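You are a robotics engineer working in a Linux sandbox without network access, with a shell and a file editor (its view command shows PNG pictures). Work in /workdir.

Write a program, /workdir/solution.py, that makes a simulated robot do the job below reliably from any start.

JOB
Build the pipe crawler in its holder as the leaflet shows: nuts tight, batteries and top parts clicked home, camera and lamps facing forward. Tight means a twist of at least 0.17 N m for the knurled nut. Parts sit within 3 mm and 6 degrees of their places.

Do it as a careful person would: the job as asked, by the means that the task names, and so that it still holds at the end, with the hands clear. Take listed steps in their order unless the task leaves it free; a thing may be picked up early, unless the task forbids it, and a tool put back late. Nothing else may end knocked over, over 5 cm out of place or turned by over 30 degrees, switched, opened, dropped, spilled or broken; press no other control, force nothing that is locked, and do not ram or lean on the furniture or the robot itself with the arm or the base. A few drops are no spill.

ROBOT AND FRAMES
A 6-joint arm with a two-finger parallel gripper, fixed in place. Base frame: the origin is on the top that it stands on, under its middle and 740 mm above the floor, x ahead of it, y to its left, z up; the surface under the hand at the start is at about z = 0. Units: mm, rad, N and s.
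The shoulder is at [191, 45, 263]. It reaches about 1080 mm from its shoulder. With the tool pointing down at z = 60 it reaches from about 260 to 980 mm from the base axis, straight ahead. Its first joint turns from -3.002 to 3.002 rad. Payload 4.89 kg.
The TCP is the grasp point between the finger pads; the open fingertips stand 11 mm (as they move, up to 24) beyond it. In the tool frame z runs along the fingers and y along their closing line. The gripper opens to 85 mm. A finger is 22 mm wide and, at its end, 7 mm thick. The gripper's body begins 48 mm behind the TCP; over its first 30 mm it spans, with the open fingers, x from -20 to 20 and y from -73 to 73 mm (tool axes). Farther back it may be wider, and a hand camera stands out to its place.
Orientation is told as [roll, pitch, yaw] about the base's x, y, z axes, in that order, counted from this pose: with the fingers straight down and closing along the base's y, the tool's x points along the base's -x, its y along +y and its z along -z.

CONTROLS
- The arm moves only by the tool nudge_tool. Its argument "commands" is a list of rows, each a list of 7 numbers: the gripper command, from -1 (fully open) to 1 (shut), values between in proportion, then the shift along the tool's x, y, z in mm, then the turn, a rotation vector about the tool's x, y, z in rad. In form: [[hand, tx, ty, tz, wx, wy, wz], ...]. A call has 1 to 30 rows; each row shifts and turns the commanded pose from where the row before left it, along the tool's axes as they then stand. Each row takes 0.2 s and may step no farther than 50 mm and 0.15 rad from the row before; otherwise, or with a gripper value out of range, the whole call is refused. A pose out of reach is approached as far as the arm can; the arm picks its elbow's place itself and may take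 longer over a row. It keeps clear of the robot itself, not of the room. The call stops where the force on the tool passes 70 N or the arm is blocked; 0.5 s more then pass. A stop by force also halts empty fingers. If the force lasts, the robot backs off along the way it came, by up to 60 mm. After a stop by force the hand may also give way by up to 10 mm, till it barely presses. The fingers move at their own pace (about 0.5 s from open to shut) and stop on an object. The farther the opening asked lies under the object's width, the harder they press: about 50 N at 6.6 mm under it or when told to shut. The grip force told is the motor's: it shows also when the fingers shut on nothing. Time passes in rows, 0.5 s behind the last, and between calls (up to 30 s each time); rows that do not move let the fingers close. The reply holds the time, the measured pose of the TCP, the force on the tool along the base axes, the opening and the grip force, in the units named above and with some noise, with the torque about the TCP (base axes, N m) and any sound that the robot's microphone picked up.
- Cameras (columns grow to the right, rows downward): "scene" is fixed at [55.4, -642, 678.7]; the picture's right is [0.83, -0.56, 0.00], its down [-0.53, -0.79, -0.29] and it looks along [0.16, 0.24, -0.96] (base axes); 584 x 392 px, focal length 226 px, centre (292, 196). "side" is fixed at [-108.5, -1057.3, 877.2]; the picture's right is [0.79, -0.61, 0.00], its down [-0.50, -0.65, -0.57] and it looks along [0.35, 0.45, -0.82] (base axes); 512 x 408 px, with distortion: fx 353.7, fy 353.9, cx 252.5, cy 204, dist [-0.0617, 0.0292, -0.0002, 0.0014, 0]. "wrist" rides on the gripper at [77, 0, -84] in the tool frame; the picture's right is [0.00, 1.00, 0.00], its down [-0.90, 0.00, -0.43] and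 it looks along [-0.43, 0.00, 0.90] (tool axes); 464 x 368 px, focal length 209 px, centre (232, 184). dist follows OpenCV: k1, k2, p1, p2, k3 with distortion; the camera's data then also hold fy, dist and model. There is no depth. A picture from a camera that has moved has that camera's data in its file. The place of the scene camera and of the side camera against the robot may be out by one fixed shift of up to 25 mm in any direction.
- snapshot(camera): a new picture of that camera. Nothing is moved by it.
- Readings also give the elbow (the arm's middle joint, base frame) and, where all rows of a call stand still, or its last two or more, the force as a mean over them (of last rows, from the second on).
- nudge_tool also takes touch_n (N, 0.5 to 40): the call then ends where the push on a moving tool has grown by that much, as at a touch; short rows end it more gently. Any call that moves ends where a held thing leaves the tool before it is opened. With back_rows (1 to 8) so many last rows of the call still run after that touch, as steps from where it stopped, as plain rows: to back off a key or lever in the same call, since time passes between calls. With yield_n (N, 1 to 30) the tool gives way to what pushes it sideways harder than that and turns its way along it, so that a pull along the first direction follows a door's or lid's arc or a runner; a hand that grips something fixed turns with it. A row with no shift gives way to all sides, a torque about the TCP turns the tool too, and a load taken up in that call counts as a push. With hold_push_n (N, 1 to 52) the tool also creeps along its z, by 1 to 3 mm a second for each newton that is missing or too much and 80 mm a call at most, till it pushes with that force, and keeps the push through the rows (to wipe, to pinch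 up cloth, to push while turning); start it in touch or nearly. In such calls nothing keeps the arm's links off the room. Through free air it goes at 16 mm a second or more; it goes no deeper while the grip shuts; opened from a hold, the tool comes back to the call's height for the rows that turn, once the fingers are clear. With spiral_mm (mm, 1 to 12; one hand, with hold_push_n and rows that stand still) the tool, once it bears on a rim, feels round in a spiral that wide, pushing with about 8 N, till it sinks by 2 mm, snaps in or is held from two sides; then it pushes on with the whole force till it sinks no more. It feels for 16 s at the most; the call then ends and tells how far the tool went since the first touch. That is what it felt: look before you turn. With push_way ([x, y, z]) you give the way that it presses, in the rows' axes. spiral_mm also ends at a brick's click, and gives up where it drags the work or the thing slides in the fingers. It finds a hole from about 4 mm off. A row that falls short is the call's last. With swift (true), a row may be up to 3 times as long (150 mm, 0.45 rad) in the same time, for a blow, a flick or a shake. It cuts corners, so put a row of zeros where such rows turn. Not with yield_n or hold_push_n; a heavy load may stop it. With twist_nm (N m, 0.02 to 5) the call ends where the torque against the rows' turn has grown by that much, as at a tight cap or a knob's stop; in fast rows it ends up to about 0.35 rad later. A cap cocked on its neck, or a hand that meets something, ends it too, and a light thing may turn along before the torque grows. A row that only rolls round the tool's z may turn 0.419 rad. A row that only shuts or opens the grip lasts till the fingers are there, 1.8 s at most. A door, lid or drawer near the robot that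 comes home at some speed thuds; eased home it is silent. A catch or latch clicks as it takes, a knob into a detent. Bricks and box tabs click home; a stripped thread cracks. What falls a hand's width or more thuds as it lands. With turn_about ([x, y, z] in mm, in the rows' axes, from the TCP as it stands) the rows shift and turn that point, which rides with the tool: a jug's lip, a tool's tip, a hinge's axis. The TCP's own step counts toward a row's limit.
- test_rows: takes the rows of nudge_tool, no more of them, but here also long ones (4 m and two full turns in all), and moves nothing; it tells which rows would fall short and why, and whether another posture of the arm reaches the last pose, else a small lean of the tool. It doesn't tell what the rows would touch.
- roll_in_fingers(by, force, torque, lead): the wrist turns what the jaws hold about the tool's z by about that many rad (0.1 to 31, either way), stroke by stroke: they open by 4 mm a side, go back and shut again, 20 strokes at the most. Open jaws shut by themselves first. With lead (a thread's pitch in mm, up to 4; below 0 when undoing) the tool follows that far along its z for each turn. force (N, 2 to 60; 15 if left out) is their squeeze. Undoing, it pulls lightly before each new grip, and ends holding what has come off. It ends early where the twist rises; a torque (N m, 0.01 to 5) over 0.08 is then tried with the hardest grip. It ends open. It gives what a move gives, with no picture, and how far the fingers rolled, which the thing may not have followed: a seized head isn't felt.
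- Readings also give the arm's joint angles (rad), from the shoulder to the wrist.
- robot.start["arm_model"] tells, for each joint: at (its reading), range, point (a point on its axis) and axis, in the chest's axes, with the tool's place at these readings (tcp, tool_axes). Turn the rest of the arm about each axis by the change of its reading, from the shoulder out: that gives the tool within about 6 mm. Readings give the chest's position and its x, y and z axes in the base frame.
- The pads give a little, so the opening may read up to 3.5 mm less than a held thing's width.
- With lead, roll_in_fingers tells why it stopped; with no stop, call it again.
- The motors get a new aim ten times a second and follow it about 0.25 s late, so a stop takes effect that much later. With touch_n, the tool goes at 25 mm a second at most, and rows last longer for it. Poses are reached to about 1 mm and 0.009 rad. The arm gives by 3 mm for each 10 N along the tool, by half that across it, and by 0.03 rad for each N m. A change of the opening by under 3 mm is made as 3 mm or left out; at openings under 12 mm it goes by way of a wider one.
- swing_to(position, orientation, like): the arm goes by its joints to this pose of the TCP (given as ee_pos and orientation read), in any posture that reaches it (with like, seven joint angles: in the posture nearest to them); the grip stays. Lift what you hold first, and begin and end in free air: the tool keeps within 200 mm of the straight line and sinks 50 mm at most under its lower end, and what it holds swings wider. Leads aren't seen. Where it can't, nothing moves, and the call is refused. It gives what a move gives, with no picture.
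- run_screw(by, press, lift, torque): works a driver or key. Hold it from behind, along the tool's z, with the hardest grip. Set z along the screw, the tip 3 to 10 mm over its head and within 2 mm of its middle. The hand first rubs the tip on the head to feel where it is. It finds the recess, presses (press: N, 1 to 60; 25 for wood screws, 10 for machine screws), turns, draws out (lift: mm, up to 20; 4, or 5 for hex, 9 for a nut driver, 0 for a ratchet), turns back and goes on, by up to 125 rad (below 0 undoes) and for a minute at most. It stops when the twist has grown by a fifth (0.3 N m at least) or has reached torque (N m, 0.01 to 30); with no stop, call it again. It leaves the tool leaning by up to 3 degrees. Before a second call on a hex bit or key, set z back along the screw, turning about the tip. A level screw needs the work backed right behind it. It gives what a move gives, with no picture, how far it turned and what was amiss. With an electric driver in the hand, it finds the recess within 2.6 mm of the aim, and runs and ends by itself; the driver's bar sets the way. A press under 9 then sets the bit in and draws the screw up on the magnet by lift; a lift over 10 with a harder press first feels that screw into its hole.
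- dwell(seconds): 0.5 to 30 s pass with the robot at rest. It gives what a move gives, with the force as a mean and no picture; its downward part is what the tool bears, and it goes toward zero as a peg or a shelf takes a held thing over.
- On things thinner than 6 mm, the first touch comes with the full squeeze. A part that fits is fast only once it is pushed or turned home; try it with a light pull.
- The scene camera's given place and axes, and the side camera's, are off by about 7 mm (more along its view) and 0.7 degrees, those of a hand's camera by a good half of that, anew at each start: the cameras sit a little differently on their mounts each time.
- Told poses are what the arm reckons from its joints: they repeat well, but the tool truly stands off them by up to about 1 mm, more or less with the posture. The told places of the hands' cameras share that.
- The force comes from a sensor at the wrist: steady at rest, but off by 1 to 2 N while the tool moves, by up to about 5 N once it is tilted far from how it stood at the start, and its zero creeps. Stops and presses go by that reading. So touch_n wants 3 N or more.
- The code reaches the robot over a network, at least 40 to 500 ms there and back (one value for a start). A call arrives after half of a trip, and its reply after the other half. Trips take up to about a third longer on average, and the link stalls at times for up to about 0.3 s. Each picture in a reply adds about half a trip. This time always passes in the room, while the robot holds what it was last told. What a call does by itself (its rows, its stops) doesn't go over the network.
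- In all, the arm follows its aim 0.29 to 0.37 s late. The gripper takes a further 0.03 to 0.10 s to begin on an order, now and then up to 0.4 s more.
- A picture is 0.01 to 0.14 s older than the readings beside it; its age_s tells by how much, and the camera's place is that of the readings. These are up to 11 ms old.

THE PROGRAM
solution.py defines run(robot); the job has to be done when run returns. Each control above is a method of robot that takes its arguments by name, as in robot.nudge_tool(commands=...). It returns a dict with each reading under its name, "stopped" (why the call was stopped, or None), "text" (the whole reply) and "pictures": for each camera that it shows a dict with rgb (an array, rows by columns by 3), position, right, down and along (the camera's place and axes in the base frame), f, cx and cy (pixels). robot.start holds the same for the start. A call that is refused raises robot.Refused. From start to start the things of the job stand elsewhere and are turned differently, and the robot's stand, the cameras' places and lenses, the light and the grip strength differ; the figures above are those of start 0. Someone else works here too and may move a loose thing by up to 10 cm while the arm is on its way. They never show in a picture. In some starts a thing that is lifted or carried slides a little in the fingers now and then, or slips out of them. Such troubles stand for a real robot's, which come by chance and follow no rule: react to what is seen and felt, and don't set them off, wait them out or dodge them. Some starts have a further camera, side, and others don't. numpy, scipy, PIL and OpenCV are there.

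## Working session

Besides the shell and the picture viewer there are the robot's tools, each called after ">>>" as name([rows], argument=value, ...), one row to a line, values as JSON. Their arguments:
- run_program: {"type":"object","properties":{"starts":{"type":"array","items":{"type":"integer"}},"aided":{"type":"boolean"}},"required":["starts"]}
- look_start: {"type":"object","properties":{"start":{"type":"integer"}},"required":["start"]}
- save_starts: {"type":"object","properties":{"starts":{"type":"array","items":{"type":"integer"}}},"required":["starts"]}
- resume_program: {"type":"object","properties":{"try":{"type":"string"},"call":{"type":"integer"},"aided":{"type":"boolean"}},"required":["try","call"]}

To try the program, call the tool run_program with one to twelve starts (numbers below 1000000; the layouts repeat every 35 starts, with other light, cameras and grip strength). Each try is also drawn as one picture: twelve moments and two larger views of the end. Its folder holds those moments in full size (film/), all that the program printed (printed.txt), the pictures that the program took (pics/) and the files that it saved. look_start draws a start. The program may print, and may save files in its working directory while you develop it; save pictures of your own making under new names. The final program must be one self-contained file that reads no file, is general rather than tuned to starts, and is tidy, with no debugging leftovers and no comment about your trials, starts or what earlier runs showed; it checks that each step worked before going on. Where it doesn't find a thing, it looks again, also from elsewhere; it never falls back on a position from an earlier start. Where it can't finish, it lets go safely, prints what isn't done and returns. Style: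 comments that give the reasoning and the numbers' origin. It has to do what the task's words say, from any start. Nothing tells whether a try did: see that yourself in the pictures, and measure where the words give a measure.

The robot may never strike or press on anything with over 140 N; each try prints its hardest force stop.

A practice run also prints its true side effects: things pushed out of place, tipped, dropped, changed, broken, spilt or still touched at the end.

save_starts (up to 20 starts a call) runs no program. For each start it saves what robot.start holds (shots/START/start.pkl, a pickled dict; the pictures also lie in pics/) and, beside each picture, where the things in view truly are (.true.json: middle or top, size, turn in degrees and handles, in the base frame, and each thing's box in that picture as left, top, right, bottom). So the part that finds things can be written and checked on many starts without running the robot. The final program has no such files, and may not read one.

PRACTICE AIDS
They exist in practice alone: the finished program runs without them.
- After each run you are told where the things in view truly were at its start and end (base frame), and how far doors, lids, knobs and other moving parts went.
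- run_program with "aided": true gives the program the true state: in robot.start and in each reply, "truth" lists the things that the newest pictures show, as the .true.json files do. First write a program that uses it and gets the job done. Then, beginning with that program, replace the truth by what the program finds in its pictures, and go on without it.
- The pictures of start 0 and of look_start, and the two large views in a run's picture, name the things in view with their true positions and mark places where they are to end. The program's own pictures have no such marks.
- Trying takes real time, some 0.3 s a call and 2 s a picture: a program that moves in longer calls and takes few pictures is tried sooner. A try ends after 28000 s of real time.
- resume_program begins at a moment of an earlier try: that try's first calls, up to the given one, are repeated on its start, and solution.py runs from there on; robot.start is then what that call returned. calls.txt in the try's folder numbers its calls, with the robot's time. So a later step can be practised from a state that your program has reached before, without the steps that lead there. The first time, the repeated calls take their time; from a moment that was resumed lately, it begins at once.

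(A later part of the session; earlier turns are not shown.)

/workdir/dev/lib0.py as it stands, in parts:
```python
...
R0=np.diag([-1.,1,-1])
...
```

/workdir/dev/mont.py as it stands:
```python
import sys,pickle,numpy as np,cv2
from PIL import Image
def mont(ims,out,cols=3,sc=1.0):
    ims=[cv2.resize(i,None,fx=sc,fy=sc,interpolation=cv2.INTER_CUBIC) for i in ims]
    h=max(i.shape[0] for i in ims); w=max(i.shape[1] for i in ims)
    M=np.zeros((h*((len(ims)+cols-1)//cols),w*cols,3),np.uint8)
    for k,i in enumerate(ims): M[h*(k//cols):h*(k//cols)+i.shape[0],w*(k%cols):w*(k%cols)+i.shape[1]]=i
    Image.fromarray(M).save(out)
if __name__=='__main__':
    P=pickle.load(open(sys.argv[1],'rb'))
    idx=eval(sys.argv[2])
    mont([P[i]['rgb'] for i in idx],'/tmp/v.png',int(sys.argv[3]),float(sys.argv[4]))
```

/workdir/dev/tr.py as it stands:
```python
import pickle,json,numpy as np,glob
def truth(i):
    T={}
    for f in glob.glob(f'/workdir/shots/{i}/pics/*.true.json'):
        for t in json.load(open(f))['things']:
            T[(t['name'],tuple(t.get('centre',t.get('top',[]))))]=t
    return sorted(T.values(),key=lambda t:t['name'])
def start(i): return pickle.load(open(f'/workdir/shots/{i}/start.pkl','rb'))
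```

View /tmp/v.png

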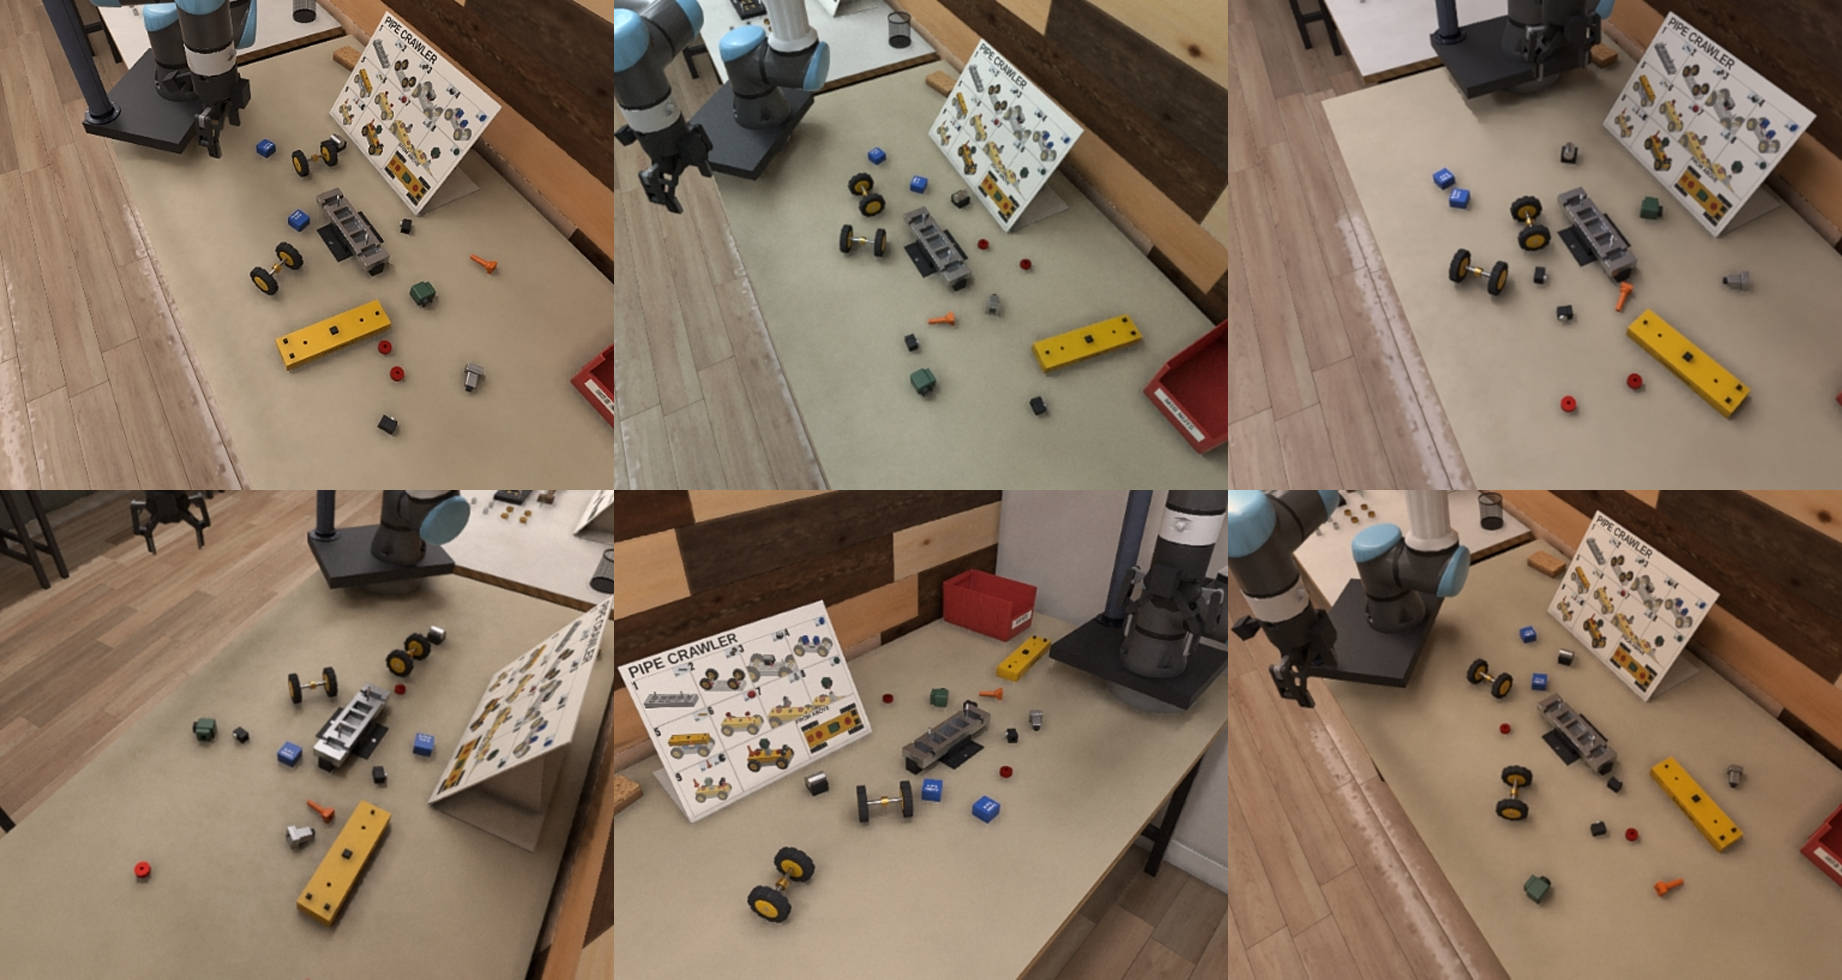

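View /workdir/runs/004_start0/film.png

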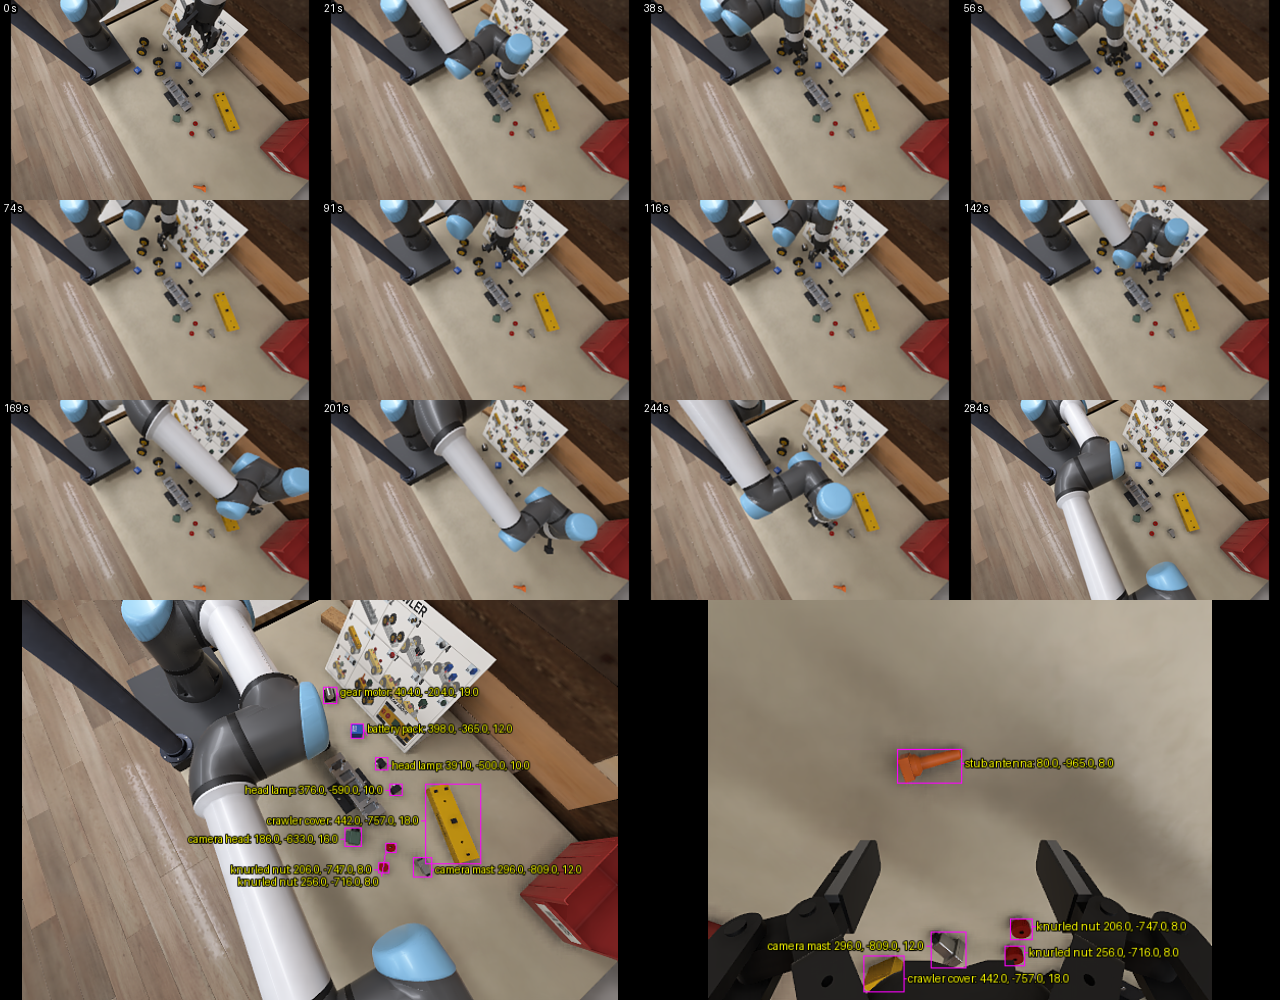

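```bash
cd /workdir
cat > dev/measure.py <<'E'
import numpy as np, cv2, pickle, itertools, sys
from scipy.spatial import ConvexHull
from scipy.spatial.transform import Rotation as Rot
from scipy.optimize import least_squares
from mont import mont
D=np.radians
def rv(v): return Rot.from_rotvec(v).as_matrix()
def rz(a): return rv([0,0,a])
def rx(a): return rv([a,0,0])
def ry(a): return rv([0,a,0])
def box(x0,x1,y0,y1,z0,z1,r=0):
    if not r: return np.array(list(itertools.product((x0,x1),(y0,y1),(z0,z1))),float)
    c=np.array([x0+x1,y0+y1,z0+z1])/2; h=np.array([x1-x0,y1-y0,z1-z0])/2-r
    d=np.array([v for v in itertools.product(range(4),repeat=3) if sum(v)==3],float); d/=np.linalg.norm(d,axis=1)[:,None]
    return np.vstack([c+np.array(s)*(h+r*d) for s in itertools.product((-1,1),repeat=3)])
def ring(ax,a,r,c=(0,0),n=24):
    t=np.arange(n)*2*np.pi/n
    return np.insert(np.c_[c[0]+r*np.cos(t),c[1]+r*np.sin(t)],ax,a,axis=1)
def cyl(ax,a0,a1,r,c=(0,0),r1=None): return np.vstack([ring(ax,a0,r,c),ring(ax,a1,r if r1 is None else r1,c)])
def rect(x0,x1,y0,y1,z): return np.array([[x0,y0,z],[x1,y0,z],[x1,y1,z],[x0,y1,z]],float)
class Model:
    def __init__(s,solids,marks=()):
        s.planes=[];A=[];B=[];N1=[];N2=[]
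        for V in solids:
            H=ConvexHull(V); s.planes.append(np.unique(H.equations.round(5),axis=0))
            for k in range(3):
                i=np.arange(len(H.simplices)); j=H.neighbors[:,k]
                m=(i<j)&((H.equations[i,:3]*H.equations[j,:3]).sum(1)<.9999)
                A.append(V[H.simplices[m,(k+1)%3]]);B.append(V[H.simplices[m,(k+2)%3]]);N1.append(H.equations[i[m],:3]);N2.append(H.equations[j[m],:3])
        ns=sum(map(len,A))
        for P,n in marks:
            A.append(P);B.append(np.roll(P,1,0));N1.append(np.tile(n,(len(P),1)));N2.append(N1[-1])
        s.A,s.B,s.N1,s.N2=map(np.vstack,(A,B,N1,N2))
        s.sharp=(s.N1*s.N2).sum(1)<.6; s.sharp[ns:]=True
    def active(s,eye):
        f1=((eye-s.A)*s.N1).sum(1)>0; f2=((eye-s.A)*s.N2).sum(1)>0
        return (f1^f2)|(f1&f2&s.sharp)
    def samples(s,eye,sp=1.):
        m=s.active(eye); A,B=s.A[m],s.B[m]
        n=np.maximum(1,(np.linalg.norm(B-A,axis=1)/sp).astype(int))
        e=np.repeat(np.arange(len(A)),n); t=(np.arange(n.sum())-np.repeat(np.cumsum(n)-n,n)+.5)/n[e]
        X=A[e]+(B-A)[e]*t[:,None]; T=(B-A)[e]; T/=np.linalg.norm(T,axis=1)[:,None]
        v=~hidden(X,eye,s.planes)
        return X[v],T[v]
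def hidden(X,eye,planes,grow=-.1):
    h=np.zeros(len(X),bool)
    for P in planes:
        a=X@P[:,:3].T+P[:,3]-grow; b=P[:,:3]@eye+P[:,3]-grow
        with np.errstate(all='ignore'): t=a/(a-b)
        lo=np.where((a>0)&(b<=0),t,0).max(1); hi=np.where((a<=0)&(b>0),t,1).min(1)
        h|=(lo<hi)&~((a>0)&(b>0)).any(1)
    return h
def cam(P,cal):
    C=np.array([P['right'],P['down'],P['along']]).T
    return C@rv(cal[3:6]),P['position']+C@cal[:3]
def proj(P,C,c,X):
    Y=(X-c)@C; return Y[:,:2]/Y[:,2:]*P['f']+[P['cx']-.5,P['cy']-.5]
def rel(P,cal,R,p):
    C,c=cam(P,cal); return R.T@C,R.T@(c-p)
def gmask():
    m=np.zeros((368,464),np.uint8)
    L=np.array([[0,280],[75,275],[115,225],[135,215],[162,215],[164,255],[135,320],[232,320],[232,368],[0,368]])
    cv2.fillPoly(m,[L],1); cv2.fillPoly(m,[np.c_[462-L[:,0],L[:,1]]],1); return m
GM=gmask()
def find(P,M,C,c,rng):
    X,T=M.samples(c); u=proj(P,C,c,X); t=proj(P,C,c,X+T*.1)-u; t/=np.linalg.norm(t,axis=1)[:,None]+1e-9; n=np.c_[-t[:,1],t[:,0]]
    ok=(u[:,0]>3)&(u[:,0]<460)&(u[:,1]>3)&(u[:,1]<364); u,n,t=u[ok],n[ok],t[ok]
    ok=GM[u[:,1].astype(int),u[:,0].astype(int)]==0; u,n,t=u[ok],n[ok],t[ok]
    s=np.arange(-rng-1,rng+1.01,.25); im=P['rgb'].astype(np.float32)
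    pr=0
    for k in(-1,0,1):
        g=(u[:,None]+n[:,None]*s[None,:,None]+k*t[:,None]).astype(np.float32); pr=pr+cv2.remap(im,g[...,0],g[...,1],cv2.INTER_CUBIC)/3
    G=np.linalg.norm(pr[:,6:]-pr[:,:-6],axis=2); s=s[3:-3]
    pk=(G[:,1:-1]>=G[:,2:])&(G[:,1:-1]>G[:,:-2]); sc=G[:,1:-1]*pk*np.exp(-.5*(s[1:-1]/rng)**2)
    j=sc.argmax(1)+1; i=np.arange(len(u)); a,b,d=G[i,j-1],G[i,j],G[i,j+1]
    off=s[j]+.25*.5*(a-d)/(a-2*b+d-1e-9); ok=sc.max(1)>14
    return (u+n*off[:,None])[ok],n[ok]
def dist(P,M,C,c,q,n):
    m=M.active(c); a=proj(P,C,c,M.A[m]); b=proj(P,C,c,M.B[m]); d=b-a; L=np.linalg.norm(d,axis=1)+1e-9; d/=L[:,None]
    w=q[:,None]-a; t=np.clip((w*d).sum(2),0,L); e=w-t[...,None]*d
    j=(np.linalg.norm(e,axis=2)+6*np.abs(n@d.T)).argmin(1); return (e[np.arange(len(q)),j]*n).sum(1)
def fit(Ps,build,dims,free,R0,p0,cal,fitcal=False,dof=(0,1,5),rngs=(8,5,3,2,1.5),prior=.3):
    dims=dict(dims); cal=np.array(cal,float); R,p=R0,np.array(p0,float); d0=np.array([dims[k] for k in free])
    for it,rng in enumerate(rngs):
        M=build(**dims); Q=[find(P,M,*rel(P,cal,R,p),rng) for P in Ps]
        fr=free if it>0 else []
        def un(x):
            v=np.zeros(6); v[list(dof)]=x[:len(dof)]; d=dict(dims); k=len(dof)
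            for f in fr: d[f]=dims[f]+x[k]; k+=1
            return rv(v[3:]/50)@R,p+v[:3],d,cal+(x[k:]*[1,1,1,.01,.01,.01] if fitcal else 0)
        def res(x):
            R1,p1,d,c1=un(x); M=build(**d)
            return np.concatenate([dist(P,M,*rel(P,c1,R1,p1),*q) for P,q in zip(Ps,Q)]+[prior*(np.array([d[k] for k in free])-d0)])
        x=np.zeros(len(dof)+len(fr)+6*fitcal)
        for _ in range(3):
            r=res(x); J=np.array([np.clip((res(x+e*.02)-r)/.02,-8,8) for e in np.eye(len(x))]).T; w=1/(1+(r/(rng/4))**2)
            x-=np.linalg.solve((J.T*w)@J+np.eye(len(x))*.3,(J.T*w)@r)
        R,p,dims,cal=un(x)
    print('p',p.round(2),'eul',Rot.from_matrix(R@R0.T).as_rotvec(degrees=True).round(2),'med',np.median(np.abs(r)).round(3),{k:round(float(v),2) for k,v in dims.items()},cal.round(4) if fitcal else '')
    return R,p,dims,cal
def draw(P,M,R,p,cal,sc=5,half=55):
    C,c=rel(P,cal,R,p); X,T=M.samples(c,.7); u=proj(P,C,c,X)
    im=cv2.resize((255*(P['rgb']/255)**.7).astype(np.uint8),None,fx=sc,fy=sc,interpolation=cv2.INTER_CUBIC)
    for a in (u+.5)*sc-.5: cv2.circle(im,tuple(np.round(a).astype(int).tolist()),1 if sc>3 else 0,(0,255,0),-1)
    m=((u.min(0)+u.max(0))/2*sc).astype(int); h=int(half*sc)
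    return im[max(0,m[1]-h):m[1]+h,max(0,m[0]-h):m[0]+h]
UP=np.array([0,0,1.])
def hull(L,W,top,mx,my,bc,bx,by,ac,ax,ay,sw,sc,sr,st,px,py,pz):
    S=[box(-L,L,-W,W,22,top),box(-px,px,-py,py,0,pz)]+[cyl(2,top,st,sr,(s*sc,0)) for s in(-1,1)]
    K=[(rect(-mx,mx,-my,my,top),UP)]
    for s in(-1,1):
        K+=[(rect(s*bc-bx,s*bc+bx,-by,by,top),UP),(rect(s*ac-ax,s*ac+ax,-ay,ay,top),UP),(rect(s*ac-sw,s*ac+sw,ay,W,top),UP),(rect(s*ac-sw,s*ac+sw,-W,-ay,top),UP)]
    return Model(S,K)
HD=dict(L=110,W=29,top=44,mx=18,my=19,bc=36,bx=13,by=19,ac=77,ax=11,ay=19,sw=4.5,sc=58,sr=3,st=82,px=45,py=55,pz=4)
if __name__=='__main__':
    PP=pickle.load(open('/workdir/runs/004_start0/pics.pkl','rb'))
    Ps=PP[:7]
    R,p,d,cal=fit(Ps,hull,HD,[k for k in HD if k not in('L',)],rz(D(-90)),[270,-520,0],np.zeros(6),True,rngs=(10,8,5,3,2,1.5))
    mont([draw(P,hull(**d),R,p,cal,2.6,175) for P in Ps[:4]],'/tmp/v.png',2)
E
cd dev; time python3 measure.py
```

```text
p [ 269.54 -518.96    0.  ] eul [ 0.    0.   -0.06] med 0.224 {'L': 110.0, 'W': 28.94, 'top': 42.67, 'mx': 17.77, 'my': 18.83, 'bc': 36.96, 'bx': 12.73, 'by': 18.83, 'ac': 79.05, 'ax': 11.75, 'ay': 18.72, 'sw': 4.8, 'sc': 59.97, 'sr': 2.66, 'st': 80.57, 'px': 50.11, 'py': 60.14, 'pz': 1.53} [-0.1845 -0.2019 -1.589   0.0034  0.0087 -0.0021]
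real	0m52.656s
user	0m43.561s
sys	0m9.600s
```

View /tmp/v.png

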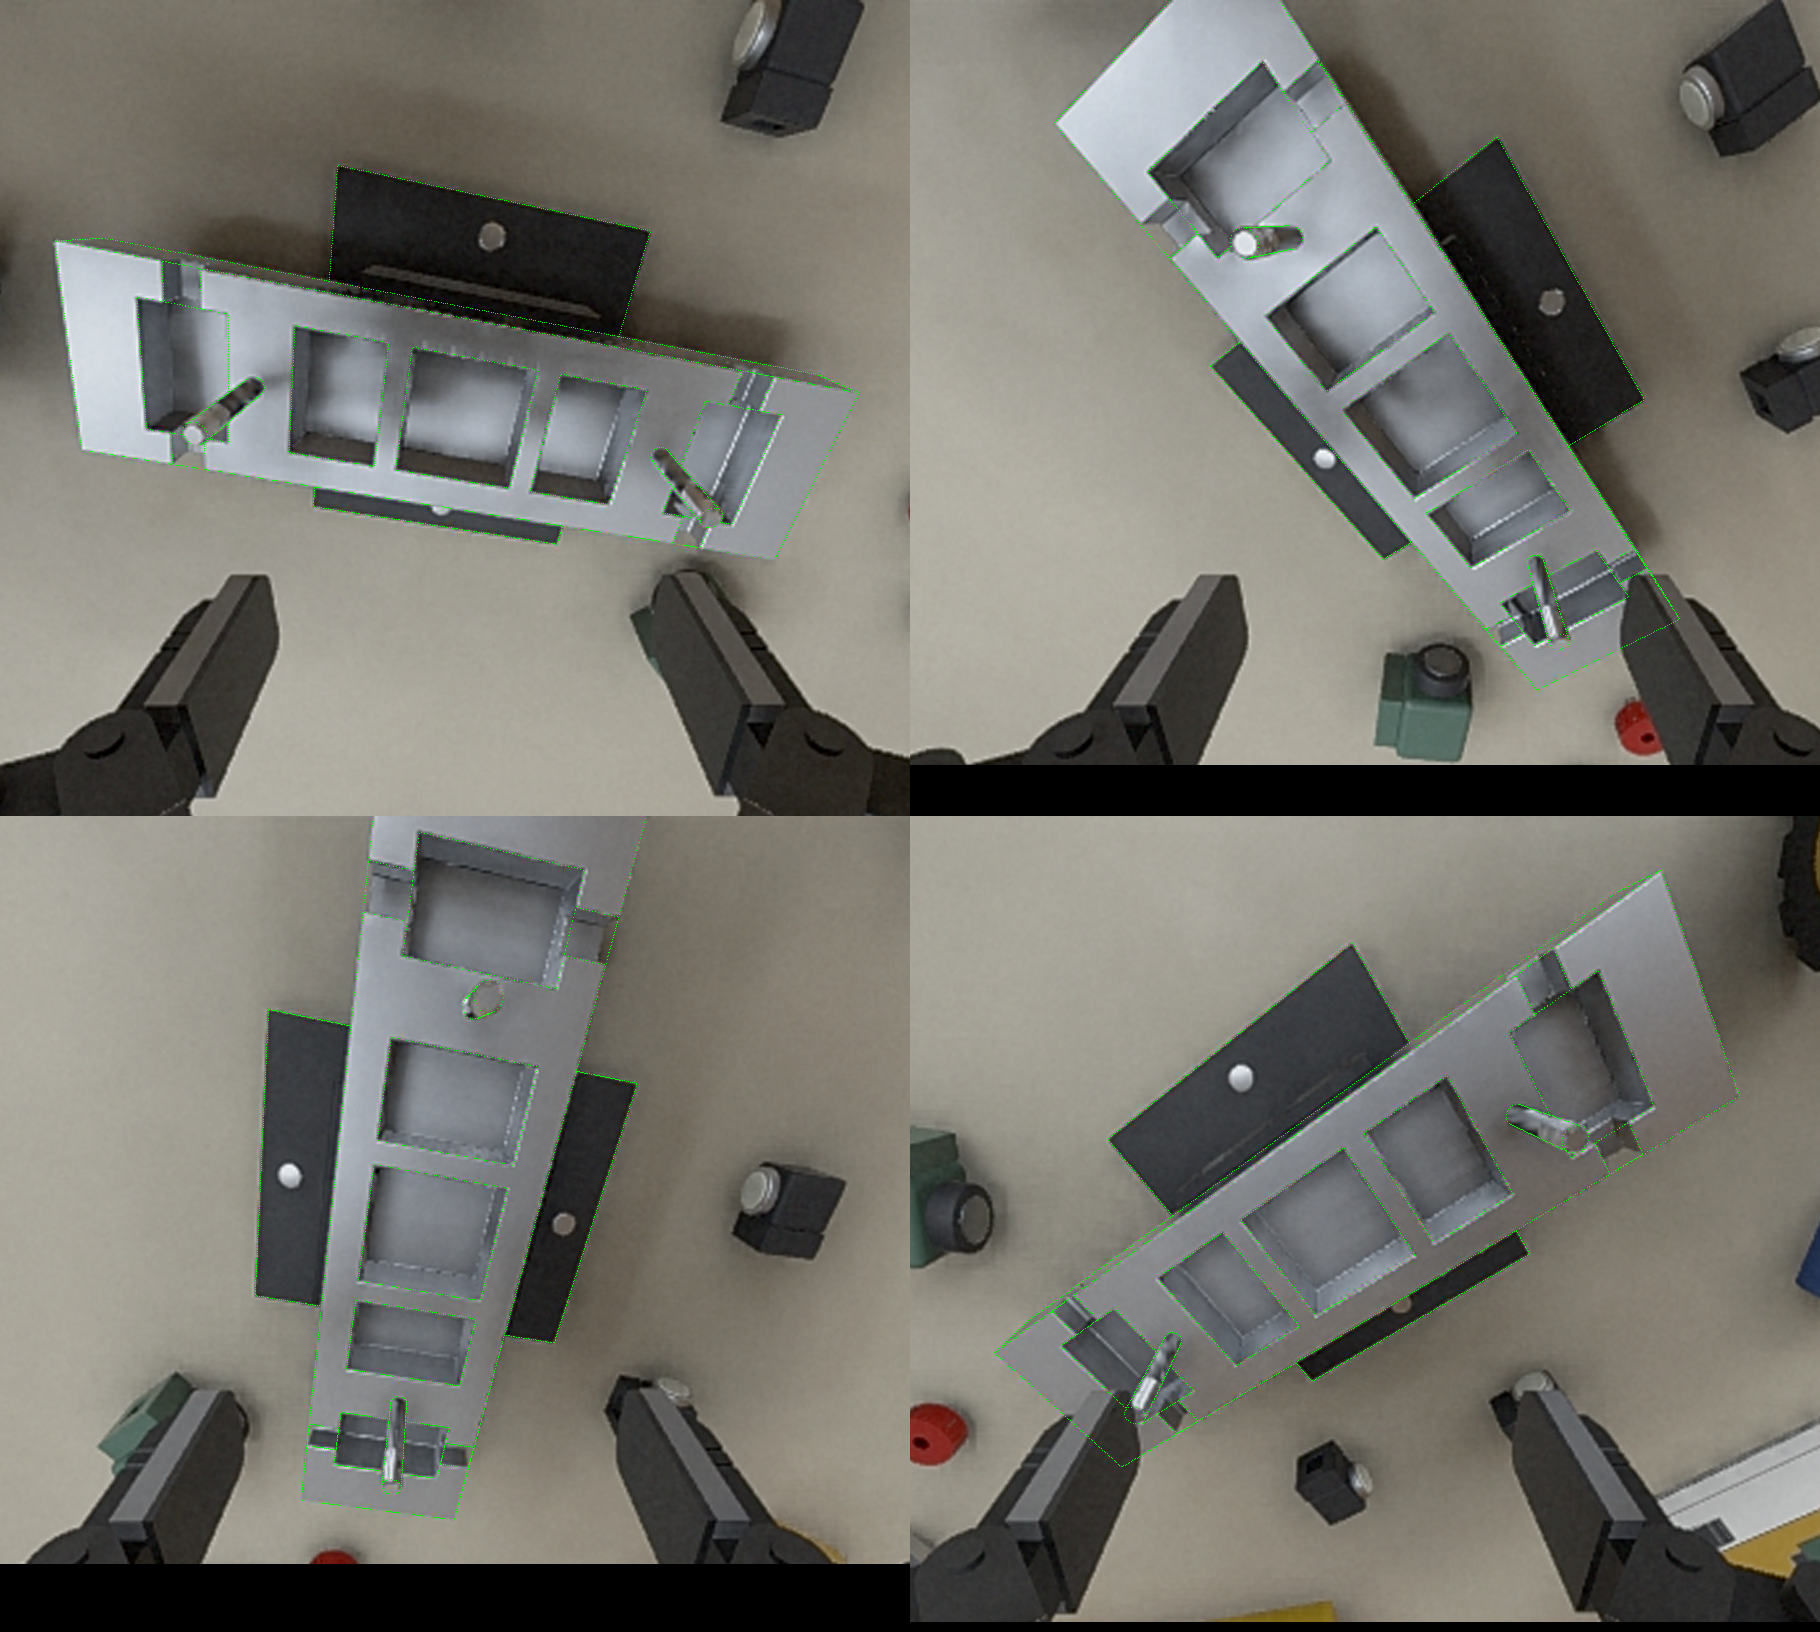

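```bash
cd /workdir/dev; cat > m2.py <<'E'
from measure import *
PP=pickle.load(open('/workdir/runs/004_start0/pics.pkl','rb'))
HD=dict(L=110,W=29,top=44,mx=17.8,my=18.8,bc=37,bx=12.8,by=18.8,ac=79,ax=11.8,ay=18.8,sw=4.8,sc=60,sr=2.8,st=82,px=50,py=60,pz=3)
R,p,d,cal=fit(PP[:7],hull,HD,[],rz(D(-90)),[270,-520,0],np.zeros(6),True,rngs=(8,5,3,2,1.5))
for P in PP[:7]: fit([P],lambda:hull(**HD),{},[],R,p,cal,dof=range(6),rngs=(2,1.5))
out=[]
def go(k,build,d,R0,c,cm,free=None,dof=(0,1,5),Ps=None,show=(0,2,3,5),half=45):
    Ps=Ps or PP[7*k:7*k+7]
    R,p,d,_=fit(Ps,build,d,list(d) if free is None else free,R0,np.array(c)-R0@np.array(cm),cal,dof=dof,rngs=(5,4,3,2,1.5))
    out.extend(draw(Ps[i],build(**d),R,p,cal,225/half,half) for i in show)
def axle(yi,yo,r,hr,sr,cr,cw): return Model([cyl(1,yi,yo,r),cyl(1,-yo,-yi,r),cyl(1,-yi,yi,sr),cyl(1,-cw,cw,cr)],[(ring(1,s*y,hr),np.array([0,s*n,0.])) for s in(-1,1) for y,n in((yi,-1),(yo,1))])
go(1,axle,dict(yi=31.5,yo=48,r=32.5,hr=18,sr=4,cr=9,cw=6),rz(D(-26)),[282,-315,33],[0,0,0],half=100)
def motor(x,y,h,cz,r,cl): return Model([box(-x,x,-y,y,0,h),cyl(0,-cl,cl,r,(0,cz))])
go(2,motor,dict(x=17,y=18,h=24,cz=24,r=13,cl=17.2),rz(D(-112)),[404,-204,0],[0,0,0])
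def bat(x,y,h): return Model([box(-12,x,-y,y,0,h)])
go(3,bat,dict(x=12,y=18,h=37),rz(D(-35))@ry(D(-90)),[398,-365,12],[0,0,18.5])
def cover(L,W,h,cp,ch,sp,sh,lx,ly,axx,hc,hr): return Model([box(-L,L,-W,W,0,h),box(-cp,cp,-cp,cp,h,ch),box(axx-sp,axx+sp,-sp,sp,h,sh)]+[box(lx-sp,lx+sp,s*ly-sp,s*ly+sp,h,sh) for s in(-1,1)],[(ring(2,h,hr,(s*hc,0)),UP) for s in(-1,1)])
go(5,cover,dict(L=110,W=29,h=28,cp=6.5,ch=35,sp=3.5,sh=35,lx=97,ly=16,axx=-94,hc=60,hr=3.8),rz(D(70)),[442,-757,0],[0,0,0],half=160)
mont(out,'/tmp/v.png',4); out.clear()
def lamp(b,bh,h,lz,lr,lx,sk): return Model([box(-b,b,-10,10,0,bh),box(-b,b,-10,10,bh,h,1.5),cyl(0,b,lx,lr,(0,lz))],[(rect(-sk,sk,-sk,sk,0),-UP)])
go(4,lamp,dict(b=10,bh=9,h=28,lz=18.5,lr=7,lx=14,sk=4),rz(D(-178))@rx(D(90)),[391,-500,10],[2,0,14],half=30)
def mast(b,bh,c,ch,p,ph,sk): return Model([box(-b,b,-b,b,0,bh),box(-c,c,-c,c,bh,ch),box(-p,p,-p,p,ch,ph)],[(rect(-sk,sk,-sk,sk,0),-UP)])
go(6,mast,dict(b=14,bh=12,c=9,ch=41,p=5,ph=48,sk=7),rz(D(-97))@ry(D(101)),[296,-809,12],[0,0,24],dof=range(6))
def nut(r,h,hr,z0): return Model([cyl(2,z0,h,r)],[(ring(2,h,hr),UP)])
go(7,nut,dict(r=12.5,h=15,hr=3,z0=0),rz(0),[256,-716,0],[0,0,0],half=30)
def head(b,bh,x0,x1,h,lz,lr,lx,sk,rr): return Model([box(-b,b,-b,b,0,bh),box(x0,x1,-16,16,bh,h,rr),cyl(0,x1,lx,lr,(0,lz))],[(rect(-sk,sk,-sk,sk,0),-UP)])
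go(8,head,dict(b=14,bh=9,x0=-18,x1=18,h=40,lz=24,lr=11,lx=27,sk=5.5,rr=3),rz(D(47))@rx(D(90)),[186,-633,16],[4.5,0,20])
mont(out,'/tmp/v1.png',4)
E
time python3 m2.py
```

```text
p [ 269.54 -518.96    0.  ] eul [0.   0.   0.02] med 0.221 {'L': 110.0, 'W': 29.0, 'top': 44.0, 'mx': 17.8, 'my': 18.8, 'bc': 37.0, 'bx': 12.8, 'by': 18.8, 'ac': 79.0, 'ax': 11.8, 'ay': 18.8, 'sw': 4.8, 'sc': 60.0, 'sr': 2.8, 'st': 82.0, 'px': 50.0, 'py': 60.0, 'pz': 3.0} [-0.2517  0.301  -2.8082  0.003   0.0093 -0.0034]
p [ 2.6956e+02 -5.1890e+02  1.5000e-01] eul [-0.04 -0.06 -0.02] med 0.197 {} 
p [ 2.6982e+02 -5.1916e+02 -1.0000e-02] eul [-0.03 -0.02  0.05] med 0.166 {} 
p [ 2.6942e+02 -5.1888e+02  9.0000e-02] eul [ 0.08  0.06 -0.01] med 0.217 {} 
p [ 2.6946e+02 -5.1898e+02 -8.0000e-02] eul [ 0.    0.1  -0.02] med 0.167 {} 
p [ 2.6936e+02 -5.1900e+02  1.5000e-01] eul [-0.07  0.15  0.01] med 0.176 {} 
p [ 2.6956e+02 -5.1897e+02  4.0000e-02] eul [-0.13  0.2   0.02] med 0.123 {} 
p [ 2.6940e+02 -5.1899e+02  3.0000e-02] eul [-0.14  0.08  0.02] med 0.197 {} 
p [ 282.14 -313.66   33.  ] eul [0.   0.   0.47] med 0.379 {'yi': 32.1, 'yo': 47.96, 'r': 32.96, 'hr': 18.73, 'sr': 2.41, 'cr': 8.68, 'cw': 5.78} 
p [ 404.08 -202.78    0.  ] eul [ 0.    0.   -0.33] med 0.232 {'x': 16.75, 'y': 17.87, 'h': 24.04, 'cz': 25.27, 'r': 12.08, 'cl': 16.69} 
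p [ 412.24 -374.69   12.  ] eul [ 0.   -0.   -0.38] med 0.219 {'x': 12.23, 'y': 17.81, 'h': 36.44} 
p [ 441.   -756.56    0.  ] eul [ 0.    0.   -0.15] med 0.199 {'L': 109.74, 'W': 28.94, 'h': 27.59, 'cp': 6.8, 'ch': 33.89, 'sp': 2.98, 'sh': 35.85, 'lx': 96.65, 'ly': 16.02, 'axx': -94.25, 'hc': 59.99, 'hr': 3.72} 
p [ 392.66 -512.66   10.  ] eul [ 0.   -0.    0.63] med 0.237 {'b': 9.91, 'bh': 9.04, 'h': 27.52, 'lz': 18.36, 'lr': 7.11, 'lx': 13.95, 'sk': 4.44} 
p [ 297.96 -785.15   17.12] eul [-0.07 -0.29  0.4 ] med 0.241 {'b': 13.75, 'bh': 13.7, 'c': 8.47, 'ch': 39.63, 'p': 4.76, 'ph': 47.1, 'sk': 7.37} 
p [ 255.61 -715.29    0.  ] eul [ 0.    0.   -6.71] med 0.251 {'r': 12.75, 'h': 15.43, 'hr': 3.17, 'z0': 5.44} 
p [ 169.4  -620.03   16.  ] eul [-0.  -0.  -0.3] med 0.299 {'b': 13.91, 'bh': 9.17, 'x0': -19.8, 'x1': 16.02, 'h': 39.7, 'lz': 24.85, 'lr': 11.77, 'lx': 24.75, 'sk': 5.61, 'rr': 3.44} 
real	0m49.635s
user	0m43.165s
sys	0m6.386s
```

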